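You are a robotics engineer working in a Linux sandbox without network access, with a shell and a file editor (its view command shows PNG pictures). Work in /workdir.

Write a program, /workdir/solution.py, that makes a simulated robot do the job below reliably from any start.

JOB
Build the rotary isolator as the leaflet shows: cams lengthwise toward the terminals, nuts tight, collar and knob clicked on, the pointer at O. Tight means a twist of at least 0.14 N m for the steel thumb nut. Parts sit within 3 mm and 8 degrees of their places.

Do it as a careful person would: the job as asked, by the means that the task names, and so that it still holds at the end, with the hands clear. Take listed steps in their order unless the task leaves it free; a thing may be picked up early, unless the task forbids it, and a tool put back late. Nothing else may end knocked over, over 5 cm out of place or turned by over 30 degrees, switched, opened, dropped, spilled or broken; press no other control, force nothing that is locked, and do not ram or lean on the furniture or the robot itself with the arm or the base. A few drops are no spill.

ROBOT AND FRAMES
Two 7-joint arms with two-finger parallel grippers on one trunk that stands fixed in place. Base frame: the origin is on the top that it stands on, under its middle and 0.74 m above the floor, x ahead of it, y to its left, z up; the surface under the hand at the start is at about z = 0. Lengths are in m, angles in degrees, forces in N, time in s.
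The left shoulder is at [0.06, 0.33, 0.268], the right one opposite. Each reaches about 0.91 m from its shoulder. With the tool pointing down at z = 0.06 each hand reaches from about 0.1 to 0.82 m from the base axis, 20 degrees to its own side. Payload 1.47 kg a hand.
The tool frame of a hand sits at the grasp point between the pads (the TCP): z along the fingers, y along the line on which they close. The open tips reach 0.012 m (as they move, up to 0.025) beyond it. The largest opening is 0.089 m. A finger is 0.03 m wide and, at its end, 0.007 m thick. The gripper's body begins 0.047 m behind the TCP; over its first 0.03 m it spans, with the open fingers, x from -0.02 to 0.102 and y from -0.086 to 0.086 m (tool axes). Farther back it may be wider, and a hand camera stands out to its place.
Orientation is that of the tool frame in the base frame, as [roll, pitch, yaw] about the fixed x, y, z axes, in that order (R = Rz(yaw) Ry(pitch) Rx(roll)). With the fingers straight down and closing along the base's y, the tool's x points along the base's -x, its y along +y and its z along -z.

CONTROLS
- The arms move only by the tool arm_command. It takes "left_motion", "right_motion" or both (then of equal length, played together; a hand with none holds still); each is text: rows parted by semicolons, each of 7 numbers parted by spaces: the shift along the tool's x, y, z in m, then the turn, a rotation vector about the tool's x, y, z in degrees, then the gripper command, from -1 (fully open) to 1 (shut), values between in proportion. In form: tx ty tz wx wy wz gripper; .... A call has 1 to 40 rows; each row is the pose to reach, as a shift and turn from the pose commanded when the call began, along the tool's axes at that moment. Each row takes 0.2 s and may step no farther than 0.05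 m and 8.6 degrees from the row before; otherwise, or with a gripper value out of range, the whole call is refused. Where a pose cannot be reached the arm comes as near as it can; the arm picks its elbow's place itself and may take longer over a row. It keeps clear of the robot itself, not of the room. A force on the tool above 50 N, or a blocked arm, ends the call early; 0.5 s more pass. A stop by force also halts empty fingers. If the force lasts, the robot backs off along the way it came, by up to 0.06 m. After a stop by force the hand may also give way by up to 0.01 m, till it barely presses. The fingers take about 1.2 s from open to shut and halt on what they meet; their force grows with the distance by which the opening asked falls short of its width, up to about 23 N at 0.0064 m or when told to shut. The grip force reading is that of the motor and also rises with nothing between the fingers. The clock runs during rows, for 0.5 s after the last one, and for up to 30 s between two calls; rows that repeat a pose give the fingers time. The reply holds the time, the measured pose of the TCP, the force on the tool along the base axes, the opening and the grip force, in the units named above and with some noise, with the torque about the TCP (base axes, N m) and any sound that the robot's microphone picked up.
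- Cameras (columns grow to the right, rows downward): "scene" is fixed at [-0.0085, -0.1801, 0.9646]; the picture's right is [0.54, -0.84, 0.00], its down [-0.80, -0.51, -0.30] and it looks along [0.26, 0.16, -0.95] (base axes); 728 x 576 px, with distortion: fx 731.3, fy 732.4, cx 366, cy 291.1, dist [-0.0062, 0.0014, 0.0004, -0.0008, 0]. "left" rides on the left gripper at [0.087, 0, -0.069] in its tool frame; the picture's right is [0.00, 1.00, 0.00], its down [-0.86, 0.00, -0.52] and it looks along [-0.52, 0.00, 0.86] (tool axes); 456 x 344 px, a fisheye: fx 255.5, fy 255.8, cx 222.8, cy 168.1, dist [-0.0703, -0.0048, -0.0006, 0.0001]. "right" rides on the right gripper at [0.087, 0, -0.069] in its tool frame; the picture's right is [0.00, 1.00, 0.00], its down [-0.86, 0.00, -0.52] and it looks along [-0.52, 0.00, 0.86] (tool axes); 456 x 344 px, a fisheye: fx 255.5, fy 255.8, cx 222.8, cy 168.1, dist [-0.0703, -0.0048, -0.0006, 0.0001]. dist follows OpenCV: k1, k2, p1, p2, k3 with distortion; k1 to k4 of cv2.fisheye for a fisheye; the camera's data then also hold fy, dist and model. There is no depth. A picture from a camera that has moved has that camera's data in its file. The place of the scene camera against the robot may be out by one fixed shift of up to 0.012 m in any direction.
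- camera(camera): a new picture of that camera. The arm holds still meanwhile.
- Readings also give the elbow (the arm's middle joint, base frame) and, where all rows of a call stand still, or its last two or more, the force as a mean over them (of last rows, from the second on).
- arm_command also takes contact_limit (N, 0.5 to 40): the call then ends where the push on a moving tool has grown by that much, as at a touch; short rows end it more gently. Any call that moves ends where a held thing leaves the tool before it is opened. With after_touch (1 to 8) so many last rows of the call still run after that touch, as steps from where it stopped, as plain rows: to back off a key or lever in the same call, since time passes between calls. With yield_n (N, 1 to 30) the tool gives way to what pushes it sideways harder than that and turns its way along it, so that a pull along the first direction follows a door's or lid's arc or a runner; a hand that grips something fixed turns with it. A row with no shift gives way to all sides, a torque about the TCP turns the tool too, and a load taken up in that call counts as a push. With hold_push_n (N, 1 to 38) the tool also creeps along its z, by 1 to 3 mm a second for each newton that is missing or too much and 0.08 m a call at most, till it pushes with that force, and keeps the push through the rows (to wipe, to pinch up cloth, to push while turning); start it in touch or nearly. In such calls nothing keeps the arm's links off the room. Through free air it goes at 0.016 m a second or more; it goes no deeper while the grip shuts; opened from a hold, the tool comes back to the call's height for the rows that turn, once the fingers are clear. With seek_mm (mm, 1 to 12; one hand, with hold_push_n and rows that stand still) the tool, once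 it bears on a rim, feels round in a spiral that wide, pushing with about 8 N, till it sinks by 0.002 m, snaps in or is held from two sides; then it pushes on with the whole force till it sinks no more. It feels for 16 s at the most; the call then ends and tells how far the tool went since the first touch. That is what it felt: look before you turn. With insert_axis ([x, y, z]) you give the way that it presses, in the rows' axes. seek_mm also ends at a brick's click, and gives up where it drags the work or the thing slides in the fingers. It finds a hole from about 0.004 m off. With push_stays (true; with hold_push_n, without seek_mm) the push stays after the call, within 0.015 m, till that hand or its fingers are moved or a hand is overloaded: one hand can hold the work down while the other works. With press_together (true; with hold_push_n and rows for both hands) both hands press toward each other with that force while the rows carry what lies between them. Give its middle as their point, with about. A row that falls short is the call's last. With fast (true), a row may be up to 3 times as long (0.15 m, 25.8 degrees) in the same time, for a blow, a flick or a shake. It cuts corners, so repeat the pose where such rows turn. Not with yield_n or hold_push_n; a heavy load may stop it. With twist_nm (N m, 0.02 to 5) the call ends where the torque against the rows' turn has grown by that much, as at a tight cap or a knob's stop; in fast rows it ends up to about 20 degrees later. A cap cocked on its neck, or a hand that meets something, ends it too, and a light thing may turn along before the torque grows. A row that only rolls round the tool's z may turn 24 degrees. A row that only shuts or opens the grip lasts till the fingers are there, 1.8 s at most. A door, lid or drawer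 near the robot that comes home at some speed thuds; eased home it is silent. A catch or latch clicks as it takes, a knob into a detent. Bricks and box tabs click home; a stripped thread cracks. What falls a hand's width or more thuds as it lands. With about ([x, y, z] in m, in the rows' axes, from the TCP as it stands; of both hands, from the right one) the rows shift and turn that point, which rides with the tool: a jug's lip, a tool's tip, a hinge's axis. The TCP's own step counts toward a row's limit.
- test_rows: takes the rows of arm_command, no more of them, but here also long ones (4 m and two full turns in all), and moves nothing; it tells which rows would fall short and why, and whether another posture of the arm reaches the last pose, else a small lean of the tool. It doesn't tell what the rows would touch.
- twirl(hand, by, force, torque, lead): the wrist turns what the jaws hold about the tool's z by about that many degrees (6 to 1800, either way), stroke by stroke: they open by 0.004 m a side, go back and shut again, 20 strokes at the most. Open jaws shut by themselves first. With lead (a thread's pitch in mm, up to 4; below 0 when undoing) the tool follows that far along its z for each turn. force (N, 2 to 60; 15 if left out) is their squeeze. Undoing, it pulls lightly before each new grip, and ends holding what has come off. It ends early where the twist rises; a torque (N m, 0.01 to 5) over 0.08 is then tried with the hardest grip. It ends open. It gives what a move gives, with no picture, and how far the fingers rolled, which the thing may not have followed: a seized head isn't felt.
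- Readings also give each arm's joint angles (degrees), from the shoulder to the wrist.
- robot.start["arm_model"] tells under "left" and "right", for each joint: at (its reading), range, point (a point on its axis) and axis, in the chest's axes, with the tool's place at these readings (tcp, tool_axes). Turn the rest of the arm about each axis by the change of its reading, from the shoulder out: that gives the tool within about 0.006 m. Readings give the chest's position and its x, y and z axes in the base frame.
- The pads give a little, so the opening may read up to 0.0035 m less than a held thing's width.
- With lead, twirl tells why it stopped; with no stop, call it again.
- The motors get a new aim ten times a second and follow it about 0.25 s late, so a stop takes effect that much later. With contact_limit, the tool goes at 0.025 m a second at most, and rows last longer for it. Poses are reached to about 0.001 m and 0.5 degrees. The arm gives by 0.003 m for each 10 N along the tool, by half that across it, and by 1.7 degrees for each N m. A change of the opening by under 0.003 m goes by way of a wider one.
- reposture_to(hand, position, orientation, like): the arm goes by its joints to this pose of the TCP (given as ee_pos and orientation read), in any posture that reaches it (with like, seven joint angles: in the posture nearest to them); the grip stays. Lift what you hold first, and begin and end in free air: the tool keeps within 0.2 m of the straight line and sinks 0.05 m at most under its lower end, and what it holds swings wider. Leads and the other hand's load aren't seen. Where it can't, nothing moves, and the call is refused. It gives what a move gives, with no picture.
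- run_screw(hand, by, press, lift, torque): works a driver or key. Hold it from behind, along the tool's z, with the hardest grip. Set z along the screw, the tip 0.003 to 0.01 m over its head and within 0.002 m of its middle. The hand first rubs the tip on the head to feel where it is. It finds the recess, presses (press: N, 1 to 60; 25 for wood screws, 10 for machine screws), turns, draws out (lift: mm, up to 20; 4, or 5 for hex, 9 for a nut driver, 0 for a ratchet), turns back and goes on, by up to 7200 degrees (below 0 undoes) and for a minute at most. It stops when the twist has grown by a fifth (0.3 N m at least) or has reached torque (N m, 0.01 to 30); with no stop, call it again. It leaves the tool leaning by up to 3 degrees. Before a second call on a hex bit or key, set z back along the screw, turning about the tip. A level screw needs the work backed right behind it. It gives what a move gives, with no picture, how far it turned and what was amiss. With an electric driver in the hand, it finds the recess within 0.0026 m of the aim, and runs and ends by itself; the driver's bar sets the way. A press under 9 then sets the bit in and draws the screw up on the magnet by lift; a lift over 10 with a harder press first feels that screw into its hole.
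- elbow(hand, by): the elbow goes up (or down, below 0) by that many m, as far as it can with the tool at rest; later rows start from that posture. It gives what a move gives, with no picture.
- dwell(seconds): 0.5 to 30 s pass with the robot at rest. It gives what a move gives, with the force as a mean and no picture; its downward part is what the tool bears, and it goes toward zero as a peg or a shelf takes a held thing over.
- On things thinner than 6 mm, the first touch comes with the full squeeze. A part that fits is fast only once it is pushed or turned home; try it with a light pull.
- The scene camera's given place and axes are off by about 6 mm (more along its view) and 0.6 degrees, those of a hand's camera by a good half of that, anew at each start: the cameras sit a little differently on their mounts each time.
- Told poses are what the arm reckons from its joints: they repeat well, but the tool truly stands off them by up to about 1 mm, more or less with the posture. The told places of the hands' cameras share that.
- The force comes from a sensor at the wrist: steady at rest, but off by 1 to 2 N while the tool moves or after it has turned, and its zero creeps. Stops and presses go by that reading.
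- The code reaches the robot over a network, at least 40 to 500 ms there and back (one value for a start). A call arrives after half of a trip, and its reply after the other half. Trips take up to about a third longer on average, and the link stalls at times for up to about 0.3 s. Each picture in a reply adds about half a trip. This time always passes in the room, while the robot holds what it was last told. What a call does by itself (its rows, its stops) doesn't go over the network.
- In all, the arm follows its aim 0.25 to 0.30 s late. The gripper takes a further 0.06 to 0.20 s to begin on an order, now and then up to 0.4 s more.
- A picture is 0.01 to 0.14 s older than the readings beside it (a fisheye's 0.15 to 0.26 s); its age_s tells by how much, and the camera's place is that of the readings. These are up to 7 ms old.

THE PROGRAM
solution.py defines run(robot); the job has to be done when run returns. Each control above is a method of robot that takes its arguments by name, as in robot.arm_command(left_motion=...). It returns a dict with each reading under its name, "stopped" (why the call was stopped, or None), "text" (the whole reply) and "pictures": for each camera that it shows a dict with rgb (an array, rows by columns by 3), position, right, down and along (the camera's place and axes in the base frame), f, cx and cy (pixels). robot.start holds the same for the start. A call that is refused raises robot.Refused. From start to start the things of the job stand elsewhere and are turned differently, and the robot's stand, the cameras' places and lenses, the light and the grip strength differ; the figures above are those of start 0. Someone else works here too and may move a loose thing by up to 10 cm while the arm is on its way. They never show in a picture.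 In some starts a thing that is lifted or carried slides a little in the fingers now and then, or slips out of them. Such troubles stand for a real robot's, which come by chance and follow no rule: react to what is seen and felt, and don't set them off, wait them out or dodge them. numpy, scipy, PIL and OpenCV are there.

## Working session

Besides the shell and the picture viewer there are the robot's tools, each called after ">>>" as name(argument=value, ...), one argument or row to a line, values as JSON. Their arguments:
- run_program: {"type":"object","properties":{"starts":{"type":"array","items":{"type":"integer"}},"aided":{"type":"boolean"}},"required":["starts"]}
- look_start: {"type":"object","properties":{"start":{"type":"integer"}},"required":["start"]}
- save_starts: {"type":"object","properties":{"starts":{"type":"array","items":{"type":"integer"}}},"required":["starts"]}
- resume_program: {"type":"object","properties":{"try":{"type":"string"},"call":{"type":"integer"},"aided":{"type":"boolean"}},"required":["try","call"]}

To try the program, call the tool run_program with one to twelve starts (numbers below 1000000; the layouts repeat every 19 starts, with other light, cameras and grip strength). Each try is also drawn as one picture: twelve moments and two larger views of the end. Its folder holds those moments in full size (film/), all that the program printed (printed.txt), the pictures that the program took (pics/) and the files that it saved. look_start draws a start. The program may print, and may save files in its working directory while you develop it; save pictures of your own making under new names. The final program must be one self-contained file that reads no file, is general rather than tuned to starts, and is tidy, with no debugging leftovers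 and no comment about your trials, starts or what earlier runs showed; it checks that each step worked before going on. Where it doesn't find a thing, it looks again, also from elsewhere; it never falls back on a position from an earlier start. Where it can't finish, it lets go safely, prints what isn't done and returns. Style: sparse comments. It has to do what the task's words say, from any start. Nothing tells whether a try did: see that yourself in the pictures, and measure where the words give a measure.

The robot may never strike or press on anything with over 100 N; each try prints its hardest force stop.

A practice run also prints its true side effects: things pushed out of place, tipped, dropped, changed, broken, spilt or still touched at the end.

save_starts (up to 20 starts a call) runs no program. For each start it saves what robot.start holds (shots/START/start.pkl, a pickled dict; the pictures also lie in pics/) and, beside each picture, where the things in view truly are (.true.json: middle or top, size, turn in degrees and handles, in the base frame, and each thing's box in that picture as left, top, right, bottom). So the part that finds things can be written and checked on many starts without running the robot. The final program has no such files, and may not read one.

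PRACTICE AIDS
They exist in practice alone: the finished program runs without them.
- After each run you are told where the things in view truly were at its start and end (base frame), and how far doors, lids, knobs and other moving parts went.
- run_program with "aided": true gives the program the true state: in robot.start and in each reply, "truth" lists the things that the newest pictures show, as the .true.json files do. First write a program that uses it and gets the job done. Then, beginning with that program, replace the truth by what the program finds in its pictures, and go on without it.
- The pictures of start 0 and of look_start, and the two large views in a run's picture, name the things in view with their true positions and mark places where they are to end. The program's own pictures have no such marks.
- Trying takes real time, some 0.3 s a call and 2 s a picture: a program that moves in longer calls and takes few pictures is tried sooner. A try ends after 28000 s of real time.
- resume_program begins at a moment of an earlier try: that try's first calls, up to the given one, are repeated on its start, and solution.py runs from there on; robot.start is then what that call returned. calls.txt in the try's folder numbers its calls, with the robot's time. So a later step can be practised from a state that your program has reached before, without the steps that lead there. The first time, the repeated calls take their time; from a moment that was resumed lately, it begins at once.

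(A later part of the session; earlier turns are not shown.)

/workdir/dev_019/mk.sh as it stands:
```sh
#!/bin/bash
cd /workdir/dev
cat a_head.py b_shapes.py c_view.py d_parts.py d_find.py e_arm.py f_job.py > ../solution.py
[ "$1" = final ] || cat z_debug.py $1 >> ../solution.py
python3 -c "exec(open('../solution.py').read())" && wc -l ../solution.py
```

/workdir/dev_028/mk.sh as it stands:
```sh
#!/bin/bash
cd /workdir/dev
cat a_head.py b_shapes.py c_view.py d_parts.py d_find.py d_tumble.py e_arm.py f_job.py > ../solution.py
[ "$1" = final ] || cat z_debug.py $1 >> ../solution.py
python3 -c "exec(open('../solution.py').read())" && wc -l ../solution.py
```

```bash
cd /workdir/dev; ls -la; cat mk.sh; wc -l *.py; cat f_job.py
```

```text
total 133816
drwxr-xr-x  2 agent agent      4096 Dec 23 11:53 .
drwxr-xr-x 10 agent agent      4096 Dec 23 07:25 ..
-rw-r--r--  1 agent agent      1450 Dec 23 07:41 a_head.py
-rw-r--r--  1 agent agent      4638 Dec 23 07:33 b_shapes.py
-rw-r--r--  1 agent agent      8033 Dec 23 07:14 c_view.py
-rw-r--r--  1 agent agent      1354 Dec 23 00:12 cam0.py
-rw-r--r--  1 agent agent 136671122 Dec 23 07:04 cases.pkl
-rw-r--r--  1 agent agent     11733 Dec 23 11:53 d_find.py
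-rw-r--r--  1 agent agent      3839 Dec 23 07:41 d_parts.py
-rw-r--r--  1 agent agent     10635 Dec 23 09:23 d_tumble.py
-rw-r--r--  1 agent agent     10389 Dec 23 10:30 e_arm.py
-rw-r--r--  1 agent agent      6517 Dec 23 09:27 e_stray.py
-rw-r--r--  1 agent agent       292 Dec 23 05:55 ed.py
-rw-r--r--  1 agent agent     31072 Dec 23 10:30 f_job.py
-rw-r--r--  1 agent agent      3236 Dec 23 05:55 h1.py
-rw-r--r--  1 agent agent       719 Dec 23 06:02 h2.py
-rw-r--r--  1 agent agent      4169 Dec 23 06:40 h3.py
-rw-r--r--  1 agent agent      1469 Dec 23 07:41 h4.py
-rw-r--r--  1 agent agent      1552 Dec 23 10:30 h5.py
-rw-r--r--  1 agent agent      1641 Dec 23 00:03 lib0.py
-rw-r--r--  1 agent agent      3537 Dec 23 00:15 lib1.py
-rw-r--r--  1 agent agent       293 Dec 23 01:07 m012.pkl
-rw-r--r--  1 agent agent       478 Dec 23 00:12 m1.py
-rw-r--r--  1 agent agent       669 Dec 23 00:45 m2.py
-rw-r--r--  1 agent agent      1051 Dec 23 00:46 m3.py
-rw-r--r--  1 agent agent       985 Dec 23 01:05 m4.py
-rw-r--r--  1 agent agent       867 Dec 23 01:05 m5.py
-rw-r--r--  1 agent agent      2738 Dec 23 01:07 m6.py
-rw-r--r--  1 agent agent      1409 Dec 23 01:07 m7.py
-rwxr-xr-x  1 agent agent       272 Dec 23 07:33 mk.sh
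-rw-r--r--  1 agent agent      1188 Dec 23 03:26 mkresume.py
-rw-r--r--  1 agent agent      1715 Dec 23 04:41 n1.py
-rw-r--r--  1 agent agent      1687 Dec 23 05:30 n2.py
-rw-r--r--  1 agent agent      1502 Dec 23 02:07 r1.py
-rw-r--r--  1 agent agent      1108 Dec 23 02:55 r2.py
-rw-r--r--  1 agent agent       773 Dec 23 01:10 t1.py
-rw-r--r--  1 agent agent       934 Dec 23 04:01 t10.py
-rw-r--r--  1 agent agent       422 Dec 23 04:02 t11.py
-rw-r--r--  1 agent agent       774 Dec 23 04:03 t12.py
-rw-r--r--  1 agent agent       847 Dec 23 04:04 t13.py
-rw-r--r--  1 agent agent       605 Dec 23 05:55 t14.py
-rw-r--r--  1 agent agent       711 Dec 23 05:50 t15.py
-rw-r--r--  1 agent agent      1200 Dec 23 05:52 t16.py
-rw-r--r--  1 agent agent       305 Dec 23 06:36 t17.py
-rw-r--r--  1 agent agent       722 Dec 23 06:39 t18.py
-rw-r--r--  1 agent agent       997 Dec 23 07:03 t19.py
-rw-r--r--  1 agent agent      1076 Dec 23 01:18 t2.py
-rw-r--r--  1 agent agent      2459 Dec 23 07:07 t20.py
-rw-r--r--  1 agent agent       549 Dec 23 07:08 t21.py
-rw-r--r--  1 agent agent       421 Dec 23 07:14 t22.py
-rw-r--r--  1 agent agent      1834 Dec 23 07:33 t23.py
-rw-r--r--  1 agent agent       367 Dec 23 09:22 t24.py
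-rw-r--r--  1 agent agent      1899 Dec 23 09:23 t25.py
-rw-r--r--  1 agent agent       677 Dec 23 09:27 t26.py
-rw-r--r--  1 agent agent      1340 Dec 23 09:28 t27.py
-rw-r--r--  1 agent agent       400 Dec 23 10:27 t28.py
-rw-r--r--  1 agent agent       690 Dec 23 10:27 t29.py
-rw-r--r--  1 agent agent       549 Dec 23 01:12 t3.py
-rw-r--r--  1 agent agent       913 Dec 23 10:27 t30.py
-rw-r--r--  1 agent agent      1362 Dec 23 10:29 t31.py
-rw-r--r--  1 agent agent      1123 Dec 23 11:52 t32.py
-rw-r--r--  1 agent agent      2216 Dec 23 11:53 t33.py
-rw-r--r--  1 agent agent       950 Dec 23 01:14 t4.py
-rw-r--r--  1 agent agent       926 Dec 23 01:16 t5.py
-rw-r--r--  1 agent agent      1960 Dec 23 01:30 t6.py
-rw-r--r--  1 agent agent      1138 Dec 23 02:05 t7.py
-rw-r--r--  1 agent agent      1064 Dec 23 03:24 t8.py
-rw-r--r--  1 agent agent       915 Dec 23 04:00 t9.py
-rw-r--r--  1 agent agent      1551 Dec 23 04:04 util.py
-rw-r--r--  1 agent agent      8024 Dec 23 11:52 z_debug.py
#!/bin/bash
cd /workdir/dev
cat a_head.py b_shapes.py c_view.py d_parts.py d_find.py d_tumble.py e_arm.py e_stray.py f_job.py > ../solution.py
[ "$1" = final ] || cat z_debug.py $1 >> ../solution.py
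python3 -c "exec(open('../solution.py').read())" && wc -l ../solution.py
    57 a_head.py
    90 b_shapes.py
   156 c_view.py
    24 cam0.py
   222 d_find.py
    69 d_parts.py
   181 d_tumble.py
   231 e_arm.py
   104 e_stray.py
     4 ed.py
   659 f_job.py
    58 h1.py
    14 h2.py
    64 h3.py
    32 h4.py
    33 h5.py
    26 lib0.py
    59 lib1.py
     7 m1.py
    10 m2.py
    19 m3.py
    19 m4.py
    12 m5.py
    35 m6.py
    28 m7.py
    17 mkresume.py
    28 n1.py
    26 n2.py
    33 r1.py
    22 r2.py
    15 t1.py
    19 t10.py
     9 t11.py
    14 t12.py
    13 t13.py
    10 t14.py
    14 t15.py
    24 t16.py
     9 t17.py
    13 t18.py
    22 t19.py
    22 t2.py
    42 t20.py
    10 t21.py
     6 t22.py
    26 t23.py
     8 t24.py
    31 t25.py
    11 t26.py
    22 t27.py
    10 t28.py
    12 t29.py
     9 t3.py
    16 t30.py
    23 t31.py
    17 t32.py
    37 t33.py
    19 t4.py
    12 t5.py
    31 t6.py
    18 t7.py
    20 t8.py
    13 t9.py
    24 util.py
   105 z_debug.py
  3045 total
# ---------------------------------------------------------------- the job

class Again(Trouble):
    """The part has to be taken afresh."""


class Slipped(Again):
    """The part has left the hand."""


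class Hold:
    """Where a part sits in the hand, and how far it has slid toward the tips since it was taken."""

    def __init__(self, arm, kind, shape, pose):
        self.arm, self.kind, self.shape = arm, kind, shape
        self.offset, self.spin = (pose[:3] - arm.at) @ arm.axes, arm.axes.T @ turn(*pose[3:])
        self.facing, self.lean, self.gap = bearing(self.spin[1]) + 90, lean_of(self.spin.T), arm.gap
        self.slide, self.first_sight = 0.0, None

    def pose(self):
        return pose_of(self.arm.at + self.arm.axes @ self.offset - self.slide * UP, self.arm.axes @ self.spin)

    def points(self, axes):
        """The part's walls, from the TCP of a tool with these axes."""
        return (self.shape.skin @ self.spin.T + self.offset) @ axes.T - self.slide * UP

    def travel_z(self):
        leans = (self.arm.here[4], np.clip(self.lean, *LEANS))
        return max(TRAVEL_Z, *(0.112 - self.points(tool_axes(0, lean))[:, 2].min() for lean in leans))

    def resting(self, spot, heading):
        """The station that sets the part on the mat, as upright as the hand can lean."""
        lean = np.clip(self.lean, *LEANS)
        axes = tool_axes(heading, lean)
        points = self.points(axes)
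        z = max(-points[:, 2].min(), 2.5 * MM + pad_drop(lean) - finger_reach(self.gap) * axes[2, 2])
        return station(spot - points.mean(axis=0), heading, z, lean)

    def station(self, pose):
        heading = pose[3] + self.facing
        point = pose[:3] + self.slide * UP - tool_axes(heading, self.lean) @ self.offset
        return station(point, heading, lean=self.lean)

    def memorise(self):
        """Notes how the camera sees the part while it is still where it was gripped."""
        expected = self.pose()
        pose = fit(self.shape, [self.arm.look()], expected, (1 * MM, 1 * MM, 1 * MM, 2, 2, 2), (2.5, 1.5))[0]
        self.first_sight = (pose[:3] - expected[:3]) @ self.arm.axes, pose[3:] - expected[3:]

    def watch(self, others=()):
        """Measures the slide anew, and tells whether the part still sits level and firm."""
        if not self.first_sight:
            return True
        view, (shift, twist) = self.arm.look(), self.first_sight
        expected = self.pose() + [*(self.arm.axes @ shift), *twist]
        fits = [fit(self.shape, [view], expected - [0, 0, by * MM, 0, 0, 0], (0, 0, 2 * MM, 0, 0, 0), (2.5, 1.5), others)
                for by in (0, 2.5, 5, 7.5, 10, 12.5, -2.5)]
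        pose = max(fits, key=lambda found: found[1] - 8 * abs(found[0][2] - expected[2])
                   + (0.3 * mark_strength(view, KNOB, found[0]) if self.shape is KNOB else 0))[0]
        tilted, score = fit(self.shape, [view], pose, (0.5 * MM, 0.5 * MM, 1 * MM, 2, 4, 4), (2.5, 1.5), others)
        if score > 0.4 and abs(expected[2] - pose[2]) > 1.2 * MM:
            self.slide += expected[2] - pose[2]
        return score > 0.35 and np.abs(tilted - pose)[4:].max() < 5


class Grasp:
    def __init__(self, arm, kind, grip, flip, lean):
        self.arm, self.kind, self.grip, self.flip, self.lean = arm, kind, grip, flip, lean
        self.width = grip[3] * MM
        self.opening = self.width + 15 * MM
        self.fetch = lean > 0 or grip != kind.grips[0]

    def station(self, pose):
        heading = pose[3] + self.grip[2] + self.flip
        corner = 15 * MM * np.sin(np.radians(self.lean))
        tips = max(self.kind.tips, max(self.kind.tips - 3 * MM, 2 * MM) + corner)
        middle = placed(np.array([self.grip[0] * MM, self.grip[1] * MM, tips]), pose)
        return station(middle - finger_reach(self.width) * tool_axes(heading, self.lean)[:, 2], heading, lean=self.lean)


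# Per step: the part, its seat along the studs' line and its height there, and the height where it first meets a post.
STEPS = [("spindle", 0, 8, 20), ("cam", 0, 20, 92), ("brown wafer", 0, 20, 78), ("cam", 0, 34, 92),
         ("black wafer", 0, 34, 78), ("cam", 0, 48, 92), ("grey wafer", 0, 48, 78), ("top plate", 0, 62, 78),
         ("bush", 0, 62, 92), ("nut", STUD_SPAN, 70, 78), ("nut", -STUD_SPAN, 70, 78),
         ("collar", 0, 70, 92), ("knob", 0, 81.3, 92)]

# Offsets to try when a part lands on a rim, in mm along and across the pads.
PROBES = [(0, 0), (1.2, 0), (-1.2, 0), (0, 1.2), (0, -1.2), (1.4, 1.4), (-1.4, 1.4), (-1.4, -1.4), (1.4, -1.4),
          (2.7, 0), (-2.7, 0)]

THREAD_START, THREAD_PITCH = 75.8 * MM, 1 * MM
SNUG, TIGHT, HARDEST = 0.12, 0.15, 0.24  # N m

# Places for the left hand to look from, as (x, y, z, heading, lean); mirrored for the right.
LOOKOUTS = [(0.30, 0.38, 0.22, 0, 0), (0.22, 0.16, 0.22, 0, 0), (0.19, 0.10, 0.21, -125, 10),
            (0.42, 0.30, 0.22, -160, 10), (0.36, 0.06, 0.22, 180, 10)]
MORE_LOOKOUTS = [(0.44, 0.14, 0.20, 180, 5), (0.21, 0.0, 0.24, -90, 5), (0.40, 0.44, 0.20, -120, 5),
                 (0.24, 0.46, 0.20, -60, 5), (0.33, 0.25, 0.24, -90, 5), (0.13, 0.10, 0.20, -30, 5),
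                 (0.22, 0.06, 0.22, -160, 10)]


class Job:
    def __init__(self, robot):
        self.robot = robot
        self.bench = Bench()
        self.arms = [Arm(robot, name, self.bench) for name in ("right", "left")]
        self.wanted = [name for name, *_ in STEPS]
        self.base = {}
        self.hold = None
        self.astray = None

    def use(self, arm):
        for other in self.arms:
            if other is not arm or abs(arm.joints[2]) > 75 and not self.hold:
                other.park()
        return arm

    def kinds(self):
        return [KINDS[name] for name in dict.fromkeys(self.wanted)]

    # ---- looking

    def view_from(self, arm, lookout):
        x, y, z, heading, lean = lookout
        stop = station((x, arm.side * y, z), arm.side * heading, lean=lean)
        if not self.use(arm).reaches([stop], FULL_GAP):
            return None
        arm.go(stop, opening=FULL_GAP, within=10 * MM)
        return arm.look()

    def scan(self, view, kinds):
        if view:
            self.bench.scan(view, view.eye - 0.06 * view.tool_axes[:, 0], 0.28, kinds)

    def lookouts(self, near):
        places = [(arm, lookout) for lookout in LOOKOUTS + MORE_LOOKOUTS for arm in self.arms]
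        return sorted(places, key=lambda p: distance(near, (p[1][0], p[0].side * p[1][1])) + 0.1 * (p[0].side * near[1] < 0))

    def find(self, kind):
        places = self.lookouts(self.bench.last_place[kind])
        while places and not self.bench.best(kind):
            self.scan(self.view_from(*places.pop(0)), self.kinds() + [kind] * (kind.name == "base"))
        return self.bench.best(kind)

    def calibrate(self, arm, rough):
        """Finds the base as this arm reckons it, and how its camera sits, from views all round it."""
        views = []
        for heading, back in ((180, 0.025), (90, 0.05), (0, 0), (-90, 0)):
            stop = station(rough[:3] - back * unit(180), -arm.side * heading, 0.13)
            if self.use(arm).reaches([stop], FULL_GAP):
                arm.go(stop, opening=FULL_GAP)
                views.append(arm.look())
        if len(views) < 3:
            raise Trouble("the base is out of reach")
        pose, score = fit_with_mount(BASE, views, rough, arm.mount)
        if score < 0.5:
            raise Trouble("the base was not seen clearly")
        return max((pose, pose + [0, 0, 0, 180, 0, 0]), key=lambda p: self.lettering(views, p))

    @staticmethod
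    def lettering(views, pose):
        """How much print shows where the base has its FRONT label."""
        line = placed(np.c_[np.linspace(-10, 10, 41), np.full(41, -35.5), np.full(41, 3.5)] * MM, pose)
        return np.mean([np.abs(np.diff(np.log(view.sample(view.project(line))[:, 1].clip(0) + 8))).mean()
                        for view in views if view.shows(line).all() and not BASE.hides(line, pose, view.eye).any()]
                       or [0])

    def survey(self):
        for arm in self.arms:
            arm.park()
        for arm in self.arms[::-1]:
            views = [view for view in [self.view_from(arm, lookout) for lookout in LOOKOUTS] if view]
            if not self.base:
                self.scan(views[-1], [KINDS["base"]])
                if not self.find(KINDS["base"]):
                    raise Trouble("the base was not found")
                rough = self.bench.best(KINDS["base"]).pose
            rough = self.base[arm] = self.calibrate(arm, rough)
            self.bench.loose = [thing for thing in self.bench.loose if thing.kind.name != "base"]
            self.bench.fixed = [(BASE, rough)]
            for view in views:
                view.remount(arm.mount)
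                self.scan(view, self.kinds())

    # ---- picking up and putting down

    def plan(self, thing, refused):
        obstacles = self.bench.obstacles(but=thing)
        obstacles = obstacles[np.linalg.norm(obstacles[:, :2] - thing.pose[:2], axis=1) < 0.17]
        step = 90 if thing.kind.name == "spindle" else 180 if thing.shape.period or thing.shape.marks else 15
        options = []
        for arm, grip, flip, lean in product(self.arms, thing.kind.grips, range(0, 360, step), (0, 6, 12, 18)):
            grasp = Grasp(arm, thing.kind, grip, flip, lean)
            stop = grasp.station(thing.pose)
            if arm.strain(stop) == np.inf or grasp.fetch and thing.kind.name == "spindle":
                continue
            spare = room(stop, grasp.opening, obstacles)
            cost = (arm.strain(stop) + 5 * grasp.fetch + 0.1 * lean + 300 * max(0, 0.012 - spare) + 10 * (spare < 2 * MM)
                    + 8 * sum(a is arm and np.allclose(s, stop, atol=0.01) for a, s in refused))
            options.append((cost, grasp, stop))
< truncated lines 344-474 >
...  return next((pose for shape, pose in self.bench.fixed if shape is STAND), np.zeros(6))

    def refill_stand(self):
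        self.bench.loose.append(Thing(KINDS["spindle"], self.stand(), 2.5))
        self.bench.fixed = [entry for entry in self.bench.fixed if entry[0] is not STAND]

    def put_back_spindle(self):
        hold, stand = self.hold, self.stand()
        seat = stand + [0, 0, SPINDLE_FOOT, 90 * round(wrap(hold.pose()[3] - stand[3]) / 90), 0, 0]
        stop = hold.station(seat)
        self.carry(raised(stop, hold.travel_z()), raised(stop, stop[2] + STAND.height), within=0.7 * MM)
        self.work_down(seat)
        self.refill_stand()
        self.release(hold.arm, 8 * MM)

    def let_go(self):
        """Puts away whatever is in the hand."""
        if self.hold:
            self.lift()
            self.put_back_spindle() if self.hold.shape is SPINDLE and abs(self.hold.lean) < 5 else self.put_down()

    def doubt(self, thing):
        """Takes a thing that cannot be gripped to be not what it seemed."""
        self.bench.loose = [other for other in self.bench.loose if other.kind is not thing.kind or not thing.overlaps(other)]
        self.bench.vacate(thing.shape, thing.pose)
        self.bench.fixed += [(STAND, thing.pose)] * (thing.shape is SPINDLE_IN_STAND)
        self.astray = thing.pose[:3]

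    def pick(self, kind):
        refused = []
        for _ in range(16):
            if self.astray is not None:
                self.retrieve(kind)
            if self.hold:
                return self.lift()
            thing = self.find(kind)
            if not thing:
                self.astray = self.bench.last_place[kind][:3]
                continue
            grasp = self.plan(thing, refused)
            attempt = (grasp.arm, grasp.station(thing.pose))
            try:
                held = self.grab(thing, grasp)
            except Halted:
                held = False
            if held and grasp.fetch:
                self.let_go()
            elif not held:
                refused.append(attempt)
                grasp.arm.rise()
                if len(refused) % 5 == 0:
                    self.doubt(thing)
        raise Trouble("the %s could not be picked up" % kind.name)

    # ---- getting back a part that has fallen

    def circle(self, spot, lowest, margin):
        """Views of a spot from three sides, each from as low as leaves the hand a margin."""
        arm = min(self.arms, key=lambda arm: 0.05 * arm.parked - arm.side * spot[1])
        obstacles = self.bench.obstacles()
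        for twist in (0, 110, -110):
            for share, back in ((1, 0.025), (1, -0.03), (0.6, -0.04), (0.3, -0.09)):
                heading = arm.outward(spot) + share * twist
                stop = station(spot - back * unit(heading), heading, lowest)
                while stop[2] < HIGH_Z and room(stop, FULL_GAP, obstacles) < margin:
                    stop[2] += 0.01
                path = [raised(stop, HIGH_Z), stop]
                if room(stop, FULL_GAP, obstacles) > 15 * MM and self.use(arm).reaches(path, FULL_GAP):
                    arm.go(*path, opening=FULL_GAP, within=10 * MM)
                    view = arm.look()
                    arm.rise(HIGH_Z)
                    yield view
                    break

    def leads(self, kind, near):
        """Places where a lost part may lie, each with how far round it to search."""
        seen = []

        def news(views):
            for view in filter(None, views):
                self.scan(view, [])
                for spot in Clues(view, kind, self.bench).spots(kind.solid, near)[:3]:
                    afar = np.hypot(*spot[:2]) > 0.1 and all(distance(spot, arm.shoulder) > 0.1 for arm in self.arms)
                    if afar and all(distance(spot, other) > 15 * MM for other in seen):
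                        seen.append(spot)
                        yield spot, 15 * MM + 0.5 * kind.solid.radius

        yield from news(self.circle(near, HIGH_Z, 0))
        yield near, 45 * MM
        yield self.base[self.arms[0]][:3], 75 * MM
        yield from news(self.view_from(*place) for place in self.lookouts(near))
        yield from ((pose[:3], shape.radius + 10 * MM) for shape, pose in self.bench.known()[::-1] if pose[2] == 0)

    def inspect(self, kind, spot, spread):
        radius = kind.solid.radius
        views = list(self.circle(spot, 0.04 + max(1.6 * radius, spread), radius + 8 * MM))
        if len(views) < 2:
            return None
        for thing in plainly_seen(views, spot, [other for other in self.kinds() if other is not kind])[::-1]:
            self.bench.enter(thing)
        return Stray(kind, views, self.bench, spot, spread)

    def search(self, kind, misses):
        """The likeliest sighting of a lost part; one counts the less, the more grips have missed there."""
        found = []
        for spot, spread in self.leads(kind, self.astray):
            stray = self.inspect(kind, spot, spread)
            if stray and stray.match > 0.12 and (spread > 40 * MM or distance(stray.middle, spot) > 20 * MM):
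                stray = self.inspect(kind, stray.middle, 10 * MM)
            if stray and stray.match > 0.22 and stray.score > 0.14:
                stray.score -= 0.1 * sum(distance(stray.middle, miss) < 8 * MM for miss in misses)
                found.append(stray)
                if stray.score > 0.3:
                    break
        if not found:
            raise Trouble("the %s was not found" % kind.name)
        return max(found, key=lambda stray: stray.score)

    def plan_for_stray(self, stray, refused):
        self.bench.bare |= np.linalg.norm(self.bench.cells - stray.middle * [1, 1, 0], axis=2) < stray.kind.solid.radius
        options = [(grip.cost + arm.strain(grip.stop) + 8 * sum(arm is a and is_like(grip.stop, s) for a, s in refused),
                    arm, grip) for grip, arm in product(stray.grips(self.bench.obstacles()), self.arms)]
        beyond = []
        for cost, arm, grip in sorted(options, key=lambda option: option[0]):
            if cost == np.inf or len(beyond) > 60:
                break
            if not any(arm is a and is_like(grip.stop, s) for a, s in beyond):
                if self.use(arm).reaches(overhead(grip.stop, HIGH_Z) + [grip.stop], grip.opening):
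                    return arm, grip
                beyond.append((arm, grip.stop))
        return None, None

    def seize(self, stray, arm, grip):
        """One attempt to lift a tumbled part; tells whether the hand has it."""
        stop = grip.stop
        arm.go(*overhead(stop, HIGH_Z), raised(stop, stop[2] + stray.top - stray.middle[2] + 0.03), opening=grip.opening)
        arm.feel(stop, 5)
        if arm.at[2] < stop[2] + 4 * MM:
            arm.grip(0)
            if 3.5 * MM < arm.gap < grip.width + 7 * MM:
                middle = stray.middle + arm.axes[:, 1] * ((arm.at - stray.middle) @ arm.axes[:, 1])
                pose = pose_of(middle - grip.spin[:, 2] * grip.shape.height / 2, grip.spin)
                self.hold, self.astray = Hold(arm, stray.kind, grip.shape, pose), None
                stuck = arm.feel(raised(arm.here, max(0.1, stop[2] + 0.04)), 12, 5 * MM)
                self.check_grip()
                if not stuck:
                    return True
                self.hold, self.astray = None, stray.middle
            arm.grip(grip.opening)
        arm.rise(HIGH_Z)
        return False

    def retrieve(self, kind):
        """Stands a fallen part upright on bare mat, in as many grips as it takes; the spindle stays in the hand."""
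        refused, misses = [], []
        while len(refused) < 12 and len(misses) < 9:
            stray = self.search(kind, misses)
            self.astray, thing = stray.middle, stray.at_rest()
            if thing:
                self.astray = None
                return self.bench.enter(thing)
            arm, grip = self.plan_for_stray(stray, refused)
            if not grip:
                misses += [stray.middle] * 3
                continue
            refused.append((arm, grip.stop))
            if not self.seize(stray, arm, grip):
                misses.append(stray.middle)
            elif grip.shape is SPINDLE:
                return
            else:
                self.let_go()
        raise Trouble("the %s could not be gripped and set upright" % kind.name)

    # ---- fitting

    def seat_for(self, across, height):
        """The part's pose on the base, the way round that suits the wrist."""
        hold, base = self.hold, self.base[self.hold.arm]
        point = placed(np.array([across, 0, height]) * MM, base)
        if hold.shape.marks:
            yaws = [base[3]]
        elif hold.shape is SPINDLE:
            yaws = [base[3] + by - hold.facing for by in (90, 270)]
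        elif hold.shape.period:
            yaws = [base[3], base[3] + 180]
        else:
            yaws = [base[3] + by - hold.facing for by in (0, 180)]
        yaw = min(yaws, key=lambda y: abs(hold.arm.wrist(hold.station(np.array([*point, y])))))
        return np.array([*point, yaw, 0, 0])

    def work_down(self, seat, slack=2.5 * MM, force=8):
        """Lowers the part to a pose; where it lands on a rim, it is lifted and tried a little to one side."""
        hold, arm = self.hold, self.hold.arm
        centre, probe, level, probes = seat, seat, np.inf, []
        arm.snapped = False
        arm.feel(hold.station(seat), min(force, 6), 2 * MM)
        while True:
            self.check_grip()
            if arm.snapped or hold.pose()[2] < seat[2] + slack:
                return
            if arm.at[2] < level - 2 * MM:
                centre, level, probes = probe, arm.at[2], list(PROBES)
                hold.watch(self.bench.fixed)
                continue
            if not probes:
                raise Again("the %s did not go on" % hold.kind.name)
            probe = centre + [*(turn(arm.heading) @ [*probes.pop(0), 0] * MM), 0, 0, 0]
            arm.play([raised(stop, arm.at[2] + 2.5 * MM) for stop in (arm.here, hold.station(probe))])
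            arm.feel(hold.station(probe), force, 1 * MM)

    def click(self, seat):
        arm = self.hold.arm
        self.work_down(seat, force=12)
        for force in (6, 14, 20):
            arm.feel(raised(arm.here, arm.at[2] - 15 * MM), force, 1 * MM)
            if arm.snapped:
                return
        raise Again("the %s did not click on" % self.hold.kind.name)

    def screw(self, seat):
        """Starts a nut on its stud and runs it down till it is tight."""
        hold, arm = self.hold, self.hold.arm
        self.work_down(seat + [0, 0, THREAD_START - 1.5 * MM - seat[2], 0, 0, 0], slack=2.7 * MM, force=4)
        self.hold = None
        axis, height = arm.aim.copy(), THREAD_START

        def regrip(wind):
            axis[:] = *seat[:2], max(height, seat[2]) + 3.5 * MM + finger_reach(hold.gap)
            arm.grip(hold.gap + 7 * MM)
            arm.roll(wind, axis)
            arm.grip(0)

        for _ in range(15):
            rolled, snug = arm.roll(-120, axis - THREAD_PITCH * 2 / 3 * UP, twist_nm=SNUG)
            height -= THREAD_PITCH * rolled / 360
            if snug and height < seat[2] + 1.5 * MM:
                for _ in range(3):
                    regrip(40)
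                    arm.roll(-30, axis, step=4, twist_nm=HARDEST)
                regrip(40)
                if arm.meets_twist(TIGHT):
                    return
            regrip(120)
            if arm.gap < hold.gap - 4 * MM:
                self.lose(hold)
        arm.grip(hold.gap + 7 * MM)
        raise Trouble("a nut did not come tight")

    def insert(self, seat, entry):
        hold, arm = self.hold, self.hold.arm
        self.carry(*overhead(hold.station(seat), hold.travel_z()))
        if not hold.watch():
            hold.first_sight = None
            raise Again("the %s turned in the fingers" % hold.kind.name)
        stop = hold.station(seat)
        self.carry(raised(stop, stop[2] + entry - seat[2] + 5 * MM), within=0.7 * MM)
        if hold.shape is NUT:
            self.screw(seat)
        elif hold.shape.marks:
            self.click(seat)
        else:
            # Any lower, and the fingers' links would come down on the studs.
            short = 0.031 + finger_reach(hold.gap) - stop[2] if hold.shape is CAM else 0
            self.work_down(seat + [0, 0, max(0.5 * MM, short), 0, 0, 0])
        self.release(arm, 6 * MM)

    def is_seated(self, arm, shape, seat):
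        for twist in (0, 60, -60):
            if twist:
                stop = station(seat, arm.outward(seat) + twist, TRAVEL_Z + 0.015)
                arm.go(stop, opening=FULL_GAP)
            pose, score = fit(shape, [arm.look()], seat, (1 * MM, 1 * MM, 3 * MM, 3, 0, 0), others=self.bench.fixed)
            # Glare makes a dark part look smaller, and so lower, than it is.
            if score > (0.42 if shape is KNOB else 0.5) and distance(pose, seat) < 3 * MM and -6 * MM < (pose - seat)[2] < 3 * MM:
                return True
        return False

    def try_fitting(self, kind, across, height, entry):
        self.let_go()
        for arm in self.arms:
            arm.rise()
        self.pick(kind)
        arm, shape, seat = self.hold.arm, self.hold.shape, self.seat_for(across, height)
        fastens = shape is NUT or shape.marks
        try:
            self.insert(seat, entry * MM)
        except Slipped:
            # A plain part may have fallen right into its place.
            if fastens or self.astray is None or distance(self.astray, seat) > 8 * MM:
                raise
        if not self.is_seated(arm, shape, seat):
            self.astray = seat[:3]
            raise (Trouble if fastens else Again)("the %s is not seen in its place" % kind.name)
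        self.astray = None
        self.bench.fixed.append((shape, seat))

    def fit_part(self, name, *place):
        for _ in range(10):
            try:
                return self.try_fitting(KINDS[name], *place)
            except (Again, Halted) as setback:
                if sum(arm.knocks for arm in self.arms) > 1:
                    raise Trouble("the hands keep meeting something")
                print("Trying again: %s." % setback)
        raise Trouble("the %s could not be fitted" % name)

    def build(self):
        self.survey()
        for step in STEPS[-len(self.wanted):]:
            self.fit_part(*step)
            self.wanted.pop(0)

    def clear_hands(self):
        for action in (self.let_go, *(arm.rise for arm in self.arms), *(arm.park for arm in self.arms)):
            try:
                action()
            except (Trouble, self.robot.Refused) as trouble:
                print("While clearing the hands: %s." % trouble)


def run(robot):
    job = Job(robot)
    try:
        job.build()
        print("The isolator is built.")
    except (Trouble, robot.Refused) as trouble:
        print("Stopped: %s. Not done: %s." % (trouble, ", ".join(job.wanted)))
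    job.clear_hands()
```

```bash
cd /workdir/dev; sed -n 205,345p f_job.py; cat h5.py; cat z_debug.py
```

```text
        raise Trouble("the %s is out of reach" % thing.kind.name)

    def confirm(self, thing, view):
        """Finds a thing again from above, as it may have been moved; None unless it lies as it did."""
        self.bench.loose.remove(thing)
        self.bench.scan(view, thing.pose, 0.17, self.kinds())
        if not any(thing.overlaps(other) for other in self.bench.loose):
            pose, score = fit(thing.shape, [view], thing.pose, FLAT)
            if score > 0.6:
                self.bench.loose.append(Thing(thing.kind, pose, thing.quality))
        period = 360 if thing.shape.marks else thing.shape.period
        for new in self.bench.loose:
            turned = wrap(new.pose[3] - thing.pose[3], period) if period else 0
            if new.kind is thing.kind and distance(new.pose, thing.pose) < 15 * MM and abs(turned) < 12:
                new.pose[3] = thing.pose[3] + turned
                return new
        return None

    def grab(self, thing, grasp):
        """One attempt to take a part from where it lies; tells whether the hand has it."""
        arm = grasp.arm
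        arm.go(raised(grasp.station(thing.pose), TRAVEL_Z), opening=FULL_GAP)
        above = arm.look()
        thing = self.confirm(thing, above)
        if thing is None or not arm.reaches([grasp.station(thing.pose)], grasp.opening):
            return False
        arm.go(raised(grasp.station(thing.pose), thing.shape.height + 0.034), opening=max(grasp.opening, 0.06))
        close = arm.look()
        pose, score = fit(thing.shape, [close], thing.pose, FLAT)
        if score < 0.4 or distance(pose, thing.pose) > 4 * MM:
            self.bench.loose.remove(thing)
            return False
        pose = fit(thing.shape, [above, close], pose, (2 * MM, 2 * MM, 0.5 * MM, 3, 0, 0), (2, 1.5))[0]
        pose[2] = 0
        stop = grasp.station(pose)
        arm.go(raised(stop, thing.shape.height + 0.029), opening=grasp.opening)
        if arm.feel(stop, 5, 4 * MM) or np.linalg.norm(arm.at - stop[:3]) > 2.5 * MM:
            return False
        arm.grip(0)
        if abs(arm.gap - grasp.width) > (5 if grasp.fetch else 2.5) * MM:
            arm.grip(grasp.opening)
            return False
        self.take(grasp, thing, pose)
        return True

    def take(self, grasp, thing, pose):
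        """Notes a gripped part, which the jaws have centred and squared."""
        arm, shape = grasp.arm, thing.shape
        self.bench.loose.remove(thing)
        self.bench.vacate(shape, pose)
        if shape is SPINDLE_IN_STAND:
            self.bench.fixed.append((STAND, pose.copy()))
            shape, pose[2] = SPINDLE, SPINDLE_FOOT
        pose[:3] += arm.axes[:, 1] * ((arm.at - grasp.station(pose)[:3]) @ arm.axes[:, 1])
        if shape is not CAM:
            pose[3] = arm.heading - grasp.grip[2] - grasp.flip
        self.hold = Hold(arm, thing.kind, shape, pose)
        self.hold.memorise()

    def check_grip(self):
        hold, arm = self.hold, self.hold.arm
        if arm.gap < hold.gap - 4 * MM:
            arm.grip(0)
            if arm.gap < 10 * MM:
                self.lose(hold)
            hold.gap, hold.first_sight = arm.gap, None
            raise Again("the %s shifted in the fingers" % hold.kind.name)

    def lose(self, hold):
        self.hold, self.astray = None, hold.pose()[:3]
        if hold.shape is SPINDLE and distance(self.astray, self.stand()) < 6 * MM:
            self.astray = None
            self.refill_stand()
        hold.arm.grip(hold.gap + 7 * MM)
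        hold.arm.rise(HIGH_Z)
        raise Slipped("the %s slipped out of the fingers" % hold.kind.name)

    def carry(self, *path, within=3 * MM):
        try:
            self.hold.arm.go(*path, within=within)
        except Halted:
            self.hold.arm.grip(0)
            self.check_grip()
            raise
        self.check_grip()

    def lift(self):
        """Raises the part to where it passes over everything, with the hand not leaning back."""
        arm, z = self.hold.arm, self.hold.travel_z()
        self.carry(*overhead(arm.here, max(z, arm.at[2]))[::-1])

    def release(self, arm, slack):
        arm.grip(arm.gap + slack)
        self.hold = None
        arm.rise(max(TRAVEL_Z, arm.at[2] + 0.03))

    def put_down(self):
        """Sets the part in the hand on bare mat where it is easy to take again."""
        hold, arm = self.hold, self.hold.arm
        obstacles = self.bench.obstacles()
        spots = np.array([(x, arm.side * y, 0) for x in np.arange(0.14, 0.45, 0.015) for y in np.arange(-0.05, 0.45, 0.015)])
        spots = spots[[distance(s, arm.shoulder) > 0.245 and np.hypot(*s[:2]) > 0.17 for s in spots]]
        free = cKDTree(obstacles[:, :2]).query(spots[:, :2])[0] - hold.shape.radius
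        merit = np.minimum(free, 0.045) - 0.03 * np.linalg.norm(spots[:, :2] - arm.at[:2], axis=1)
        twists = (0, 45, -45, 90, -90) if hold.lean > -25 else (75, -75, 50, -50, 100, -100)
        for spot in spots[np.argsort(-merit)[:40]]:
            around = columns(obstacles, spot)
            for stop in (hold.resting(spot, arm.outward(spot) + twist) for twist in twists):
                path = overhead(stop, hold.travel_z()) + [raised(stop, stop[2] + 0.025)]
                if room(stop, hold.gap + 14 * MM, around) > 6 * MM and arm.reaches(path + [stop], hold.gap):
                    return self.set_on_mat(path, stop, spot)
        raise Trouble("there is no room to put the %s down" % hold.kind.name)

    def set_on_mat(self, path, stop, spot):
        hold, arm = self.hold, self.hold.arm
        self.carry(*path, within=8 * MM)
        arm.feel(raised(stop, stop[2] - 1.5 * MM), 3, 2 * MM)
        self.check_grip()
        pose = self.bench.last_place[hold.kind] = hold.pose() * [1, 1, 0, 1, 0, 0]
        if hold.first_sight:
            self.bench.loose.append(Thing(hold.kind, pose, 2.5))
        else:
            self.astray = spot
        self.release(arm, 14 * MM)

    def stand(self):
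        return next((pose for shape, pose in self.bench.fixed if shape is STAND), np.zeros(6))

    def refill_stand(self):
        self.bench.loose.append(Thing(KINDS["spindle"], self.stand(), 2.5))
        self.bench.fixed = [entry for entry in self.bench.fixed if entry[0] is not STAND]

    def put_back_spindle(self):
        hold, stand = self.hold, self.stand()
        seat = stand + [0, 0, SPINDLE_FOOT, 90 * round(wrap(hold.pose()[3] - stand[3]) / 90), 0, 0]
        stop = hold.station(seat)
        self.carry(raised(stop, hold.travel_z()), raised(stop, stop[2] + STAND.height), within=0.7 * MM)
        self.work_down(seat)
        self.refill_stand()
        self.release(hold.arm, 8 * MM)


# ---- harness: let each part fall once on its way, in the real build (BUILD) or without fitting it
BUILD, ODDS = True, 0.35
def fall(job, rng, stop):
    hold = job.hold; arm = hold.arm
    steps = arm.trace(overhead(stop, hold.travel_z()), 0.045, 8.0); steps += steps[-1:] * 3
    k = min(int(rng.integers(max(0, len(steps) - 5), len(steps) - 2)), 36)
    steps += steps[-1:] * 3
    key = arm.name + '_motion'
    text = ';'.join(([arm.motion(steps[:k], 0)[key]] if k else []) + [arm.motion(steps[k:k + 3], hold.gap + 0.03)[key]])
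    arm.call('arm_command', **{key: text})
    P('FALL', hold.kind.name, 'row', k, 'of', len(steps) - 3)
    job.lose(hold)
def _insert(job, seat, entry, f=Job.insert):
    if ST.get('step') != len(job.wanted):
        ST['step'] = len(job.wanted)
        rng = np.random.default_rng(int(1e6 * abs(job.arms[0].mount[0])) + len(job.wanted))
        if rng.random() < ODDS and job.hold.shape is not SPINDLE: fall(job, rng, job.hold.station(seat))
    if BUILD or job.hold.shape is SPINDLE: return f(job, seat, entry)
    job.let_go(); raise StopIteration
Job.insert = _insert
def _build(job):
    job.survey()
    order = [0, 9, 12, 1, 8, 11, 10, 2, 3, 7]
    for i in order:
        name = STEPS[i][0]
        try: job.fit_part(*STEPS[i]); print('OK', name)
        except StopIteration: print('OK', name)
        except (Trouble, job.robot.Refused) as e:
            print('FAILED', name, e)
            job.clear_hands(); job.hold = job.astray = None
        job.wanted.append(name)
if not BUILD: Job.build = _build


# ======== development instrumentation
import pickle as _pk, traceback as _tb, sys as _sys, time as _time
np.set_printoptions(suppress=True, precision=1, linewidth=200)
LOG, SNAPS, OUT = [], [], []
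ST = dict(n=0, t=0.0, truth=None, job=None, tag='', n0=0)
_print = print
def P(*a): OUT.append(' '.join(map(str, ('[%d %.0f]' % (ST['n'] + ST['n0'], ST['t']), *a))))
def print(*a): P('PRINT', *a); _print(*a)
class Spy:
    def __init__(self, robot): self._r = robot; self.start = robot.start; self.Refused = robot.Refused
    def __getattr__(self, name):
        def f(**k):
            try: r = getattr(self._r, name)(**k)
            except self._r.Refused as e:
                P('REFUSED', name, str(e)[:200]); raise
            finally: ST['n'] += 1
            ST['t'] = r.get('time_s', ST['t'])
            if r.get('truth'): ST['truth'] = r['truth']
            if name != 'test_rows':
                extra = [l for l in r['text'].split('\n') if l.strip() and not any(l.startswith(p) for p in ('time_s', 'left_', 'right_', 'chest', 'stopped')) and 'joints allow' not in l]
                opts = {a: round(float(b), 3) for a, b in k.items() if a in ('contact_limit', 'by', 'torque', 'twist_nm')}
                if name != 'camera' and (extra or r.get('stopped') or name == 'twirl' or 'twist_nm' in k):
                    h = k.get('hand') or ('left' if 'left_motion' in k else 'right')
                    hold = ST['job'].hold if ST['job'] else None
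                    if 'left the tool' in (r.get('stopped') or ''): ST['drop'] = ST['n']
                    P(name[:5], opts, 'at', np.array(r[h + '_ee_pos']) * 1000, ('part z %.1f' % (1000 * (r[h + '_ee_pos'][2] - hold.offset[2] - hold.slide)) if hold else ''), 'F', r[h + '_ft_force'], 'gap', r[h + '_finger_gap'], 'J7', r[h + '_joint angles'][6], 'Tz', r[h + '_torque'][2], '|', (r.get('stopped') or '-').replace('the force on the tool changed by as much as was asked', 'TOUCH').replace('the commanded pose now lies on the row\'s line, as far along as the tool got', 'line').replace('the twist at the wrist rose to the torque asked for', 'TORQUE'), '|', ' / '.join(extra)[:300])
            return r
        return f
_look0 = Arm.look
def _look(self):
    v = _look0(self)
    j = ST['job']; h = j.hold
    LOG.append(dict(tag=_sys._getframe(1).f_code.co_name, step=len(STEPS) - len(j.wanted), arm=self.name, pic=v.lens, at=self.at, axes=self.axes, gap=self.gap, mount=self.mount.copy(), truth=ST['truth'], t=ST['t'], n=ST['n'] + ST['n0'],
                    hold=h.pose() if h else None, v=2, base=j.base.get(self)))
    if ST['n'] - ST.get('drop', -99) < 8: P('AFTER DROP', _true(j.wanted[0], np.r_[self.at[:2], 0]))
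    return v
Arm.look = _look
def _true(name, pose):
    T = [t for t in ST['truth'] or [] if name.split()[0] in t['name'] and name.split()[-1] in t['name']]
    if not T: return ''
    t = min(T, key=lambda t: np.linalg.norm(np.subtract(t['centre'], pose[:3])))
    return 'truth %s z%s yaw %s tilt %s' % (np.array(t['centre'][:2]) * 1000, t.get('foot_top_z'), t.get('yaw'), t.get('tilt'))
def _wrap(cls, name, after=None, before=None):
    f = getattr(cls, name)
    def g(self, *a, **k):
        if before: before(self, *a, **k)
        r = f(self, *a, **k)
        if after: after(self, r, *a, **k)
        return r
    setattr(cls, name, g)
def _pp(p): return '%s %s' % (np.array(p[:3]) * 1000, np.array(p[3:]).round(1))
def _shape_name(shape): return next(n for n, v in globals().items() if v is shape)
def _snap(s, *a):
    b = s.bench
    SNAPS.append(_pk.dumps(dict(n=ST['n'] + ST['n0'], wanted=list(s.wanted), base={a.name: p for a, p in s.base.items()},
        arms={a.name: {k: v for k, v in vars(a).items() if k not in ('robot', 'reply', 'bench')} for a in s.arms}, replies={a.name: {k: v for k, v in a.reply.items() if k not in ('pictures', 'truth')} for a in s.arms},
        loose=[(t.kind.name, t.pose, t.quality) for t in b.loose], fixed=[(_shape_name(sh), p) for sh, p in b.fixed],
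        last={k.name: p for k, p in b.last_place.items()}, bare=np.packbits(b.bare))))
    P('======== step', len(STEPS) - len(s.wanted), a[0])
_wrap(Job, 'fit_part', None, _snap)
_wrap(Job, 'calibrate', lambda s, r, arm, rough: P('base', arm.name, _pp(r), 'mount', arm.mount * 1000))
_wrap(Job, 'survey', lambda s, r: P('loose', '; '.join('%s %.0f,%.0f,%.0f q%.2f' % (t.kind.name, *(t.pose[:2] * 1000), t.pose[3], t.quality) for t in s.bench.loose)))
_wrap(Job, 'plan', lambda s, g, t, ref: P('plan', t.kind.name, g.arm.name, g.grip, 'lean', g.lean, _pp(g.station(t.pose)), 'room %.0f' % (1000 * room(g.station(t.pose), g.opening, s.bench.obstacles(but=t))), 'FETCH' * g.fetch))
_wrap(Job, 'grab', lambda s, g, t, gr: g or P('GRAB FAILED', t.kind.name, 'z %.0f' % (1000 * gr.arm.at[2]), _pp(t.pose), _true(t.kind.name, t.pose)))
_wrap(Job, 'take', lambda s, r, g, t, p: P('take', t.kind.name, _pp(p), 'gap', g.arm.gap, 'offset', s.hold.offset * 1000, _true(t.kind.name, p)))
_wrap(Job, 'view_from', None, lambda s, arm, l: len(s.base) > 1 and P('SEARCH', arm.name, l))
_wrap(Job, 'release', None, lambda s, arm, *a: s.hold and P('release', s.hold.kind.name, _pp(s.hold.pose()), 'F', arm.force))
_wrap(Hold, 'watch', lambda s, r, *a: P('watch', r, 'slide %.1f' % (1000 * s.slide), 'z %.1f' % (1000 * s.pose()[2]), _true(s.kind.name, s.pose())))
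_wrap(Halted, '__init__', None, lambda s, *a: P('HALTED', a))
_fit = fit
def fit(shape, views, pose, *a, **k):
    r = _fit(shape, views, pose, *a, **k)
    who = _sys._getframe(1).f_code.co_name
    if who in ('is_seated', 'fit_with_mount', 'confirm', 'memorise') or who == 'watch' and a[0][0]:
        j = ST['job']
        P('fit', who, 'd', _pp(r[0] - pose), 'score %.2f' % r[1], ('expected ' + _pp(pose) + _true(j.wanted[0], pose)) if who != 'fit_with_mount' else '')
    return r
_init = Job.__init__
def _job_init(self, robot): ST['job'] = self; self.hold = None; _init(self, robot)
Job.__init__ = _job_init
_run = run
def run(robot):
    t0 = _time.time()
    try: _run(Spy(robot))
    except Exception: print(_tb.format_exc())
    finally:
        P('end; real %.0f s, %d pictures' % (_time.time() - t0, len(LOG)))
        _pk.dump(LOG, open('log.pkl', 'wb')); _pk.dump(SNAPS, open('snaps.pkl', 'wb')); open('out.txt', 'w').write('\n'.join(OUT) + '\n')
def _tt(name, p):
    T = [t for t in ST['truth'] or [] if name.split()[0] in t['name'] and name.split()[-1] in t['name']]
    t = min(T, key=lambda t: np.linalg.norm(np.subtract(t['centre'], p[:3])), default=None)
    return 'truth none' if not t else 'truth d %s tilt %s' % ((np.array(t['centre']) - p[:3]) * 1000, t.get('tilt'))
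def _insp(s, r, kind, spot, spread):
    P('INSPECT', kind.name, spot * 1000, 'spread %.0f' % (1000 * spread), '->', r and '%s tilt %.0f match %.2f score %.2f mat %d views %d z %s' % (r.middle * 1000, tilt_of(r.spins[0]), r.match, r.score, r.on_mat, len(r.views), [int(1000 * v.tool_at[2]) for v in r.views]), _tt(kind.name, r.middle if r else spot))
    if r:
        for l in LOG[-len(r.views):]: l.update(tag='inspect', name=kind.name, spot=spot, spread=spread, found=(r.middle.copy(), r.spins[0], r.score), known=[(_shape_name(sh), p) for sh, p in s.bench.known()], bare=np.packbits(s.bench.bare))
_wrap(Job, 'inspect', _insp)
_wrap(Stray, 'at_rest', lambda s, r: r and P('AT REST', _pp(r.pose)))
_wrap(Job, 'plan_for_stray', lambda s, r, *a: P('STRAY PLAN none') if not r[0] else P('STRAY PLAN', r[0].name, 'cost %.1f' % r[1].cost, _pp(r[1].stop), 'wrist %.0f' % r[0].wrist(r[1].stop), 'w %.0f o %.0f' % (1000 * r[1].width, 1000 * r[1].opening), _shape_name(r[1].shape)))
_wrap(Job, 'seize', lambda s, r, st, arm, g: P('SEIZE', r, 'gap', arm.gap, s.hold and 'upright lean %.0f' % s.hold.lean, 'J', arm.joints))
_wrap(Job, 'set_on_mat', None, lambda s, path, stop, spot: P('SET ON MAT', _pp(stop), 'wrist %.0f' % s.hold.arm.wrist(stop)))
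_wrap(Arm, 'detour', lambda s, r, g: r and P('DETOUR', s.name, _pp(s.here), '->', _pp(g)))
_wrap(Job, 'doubt', None, lambda s, t: P('DOUBT', t.kind.name))
```

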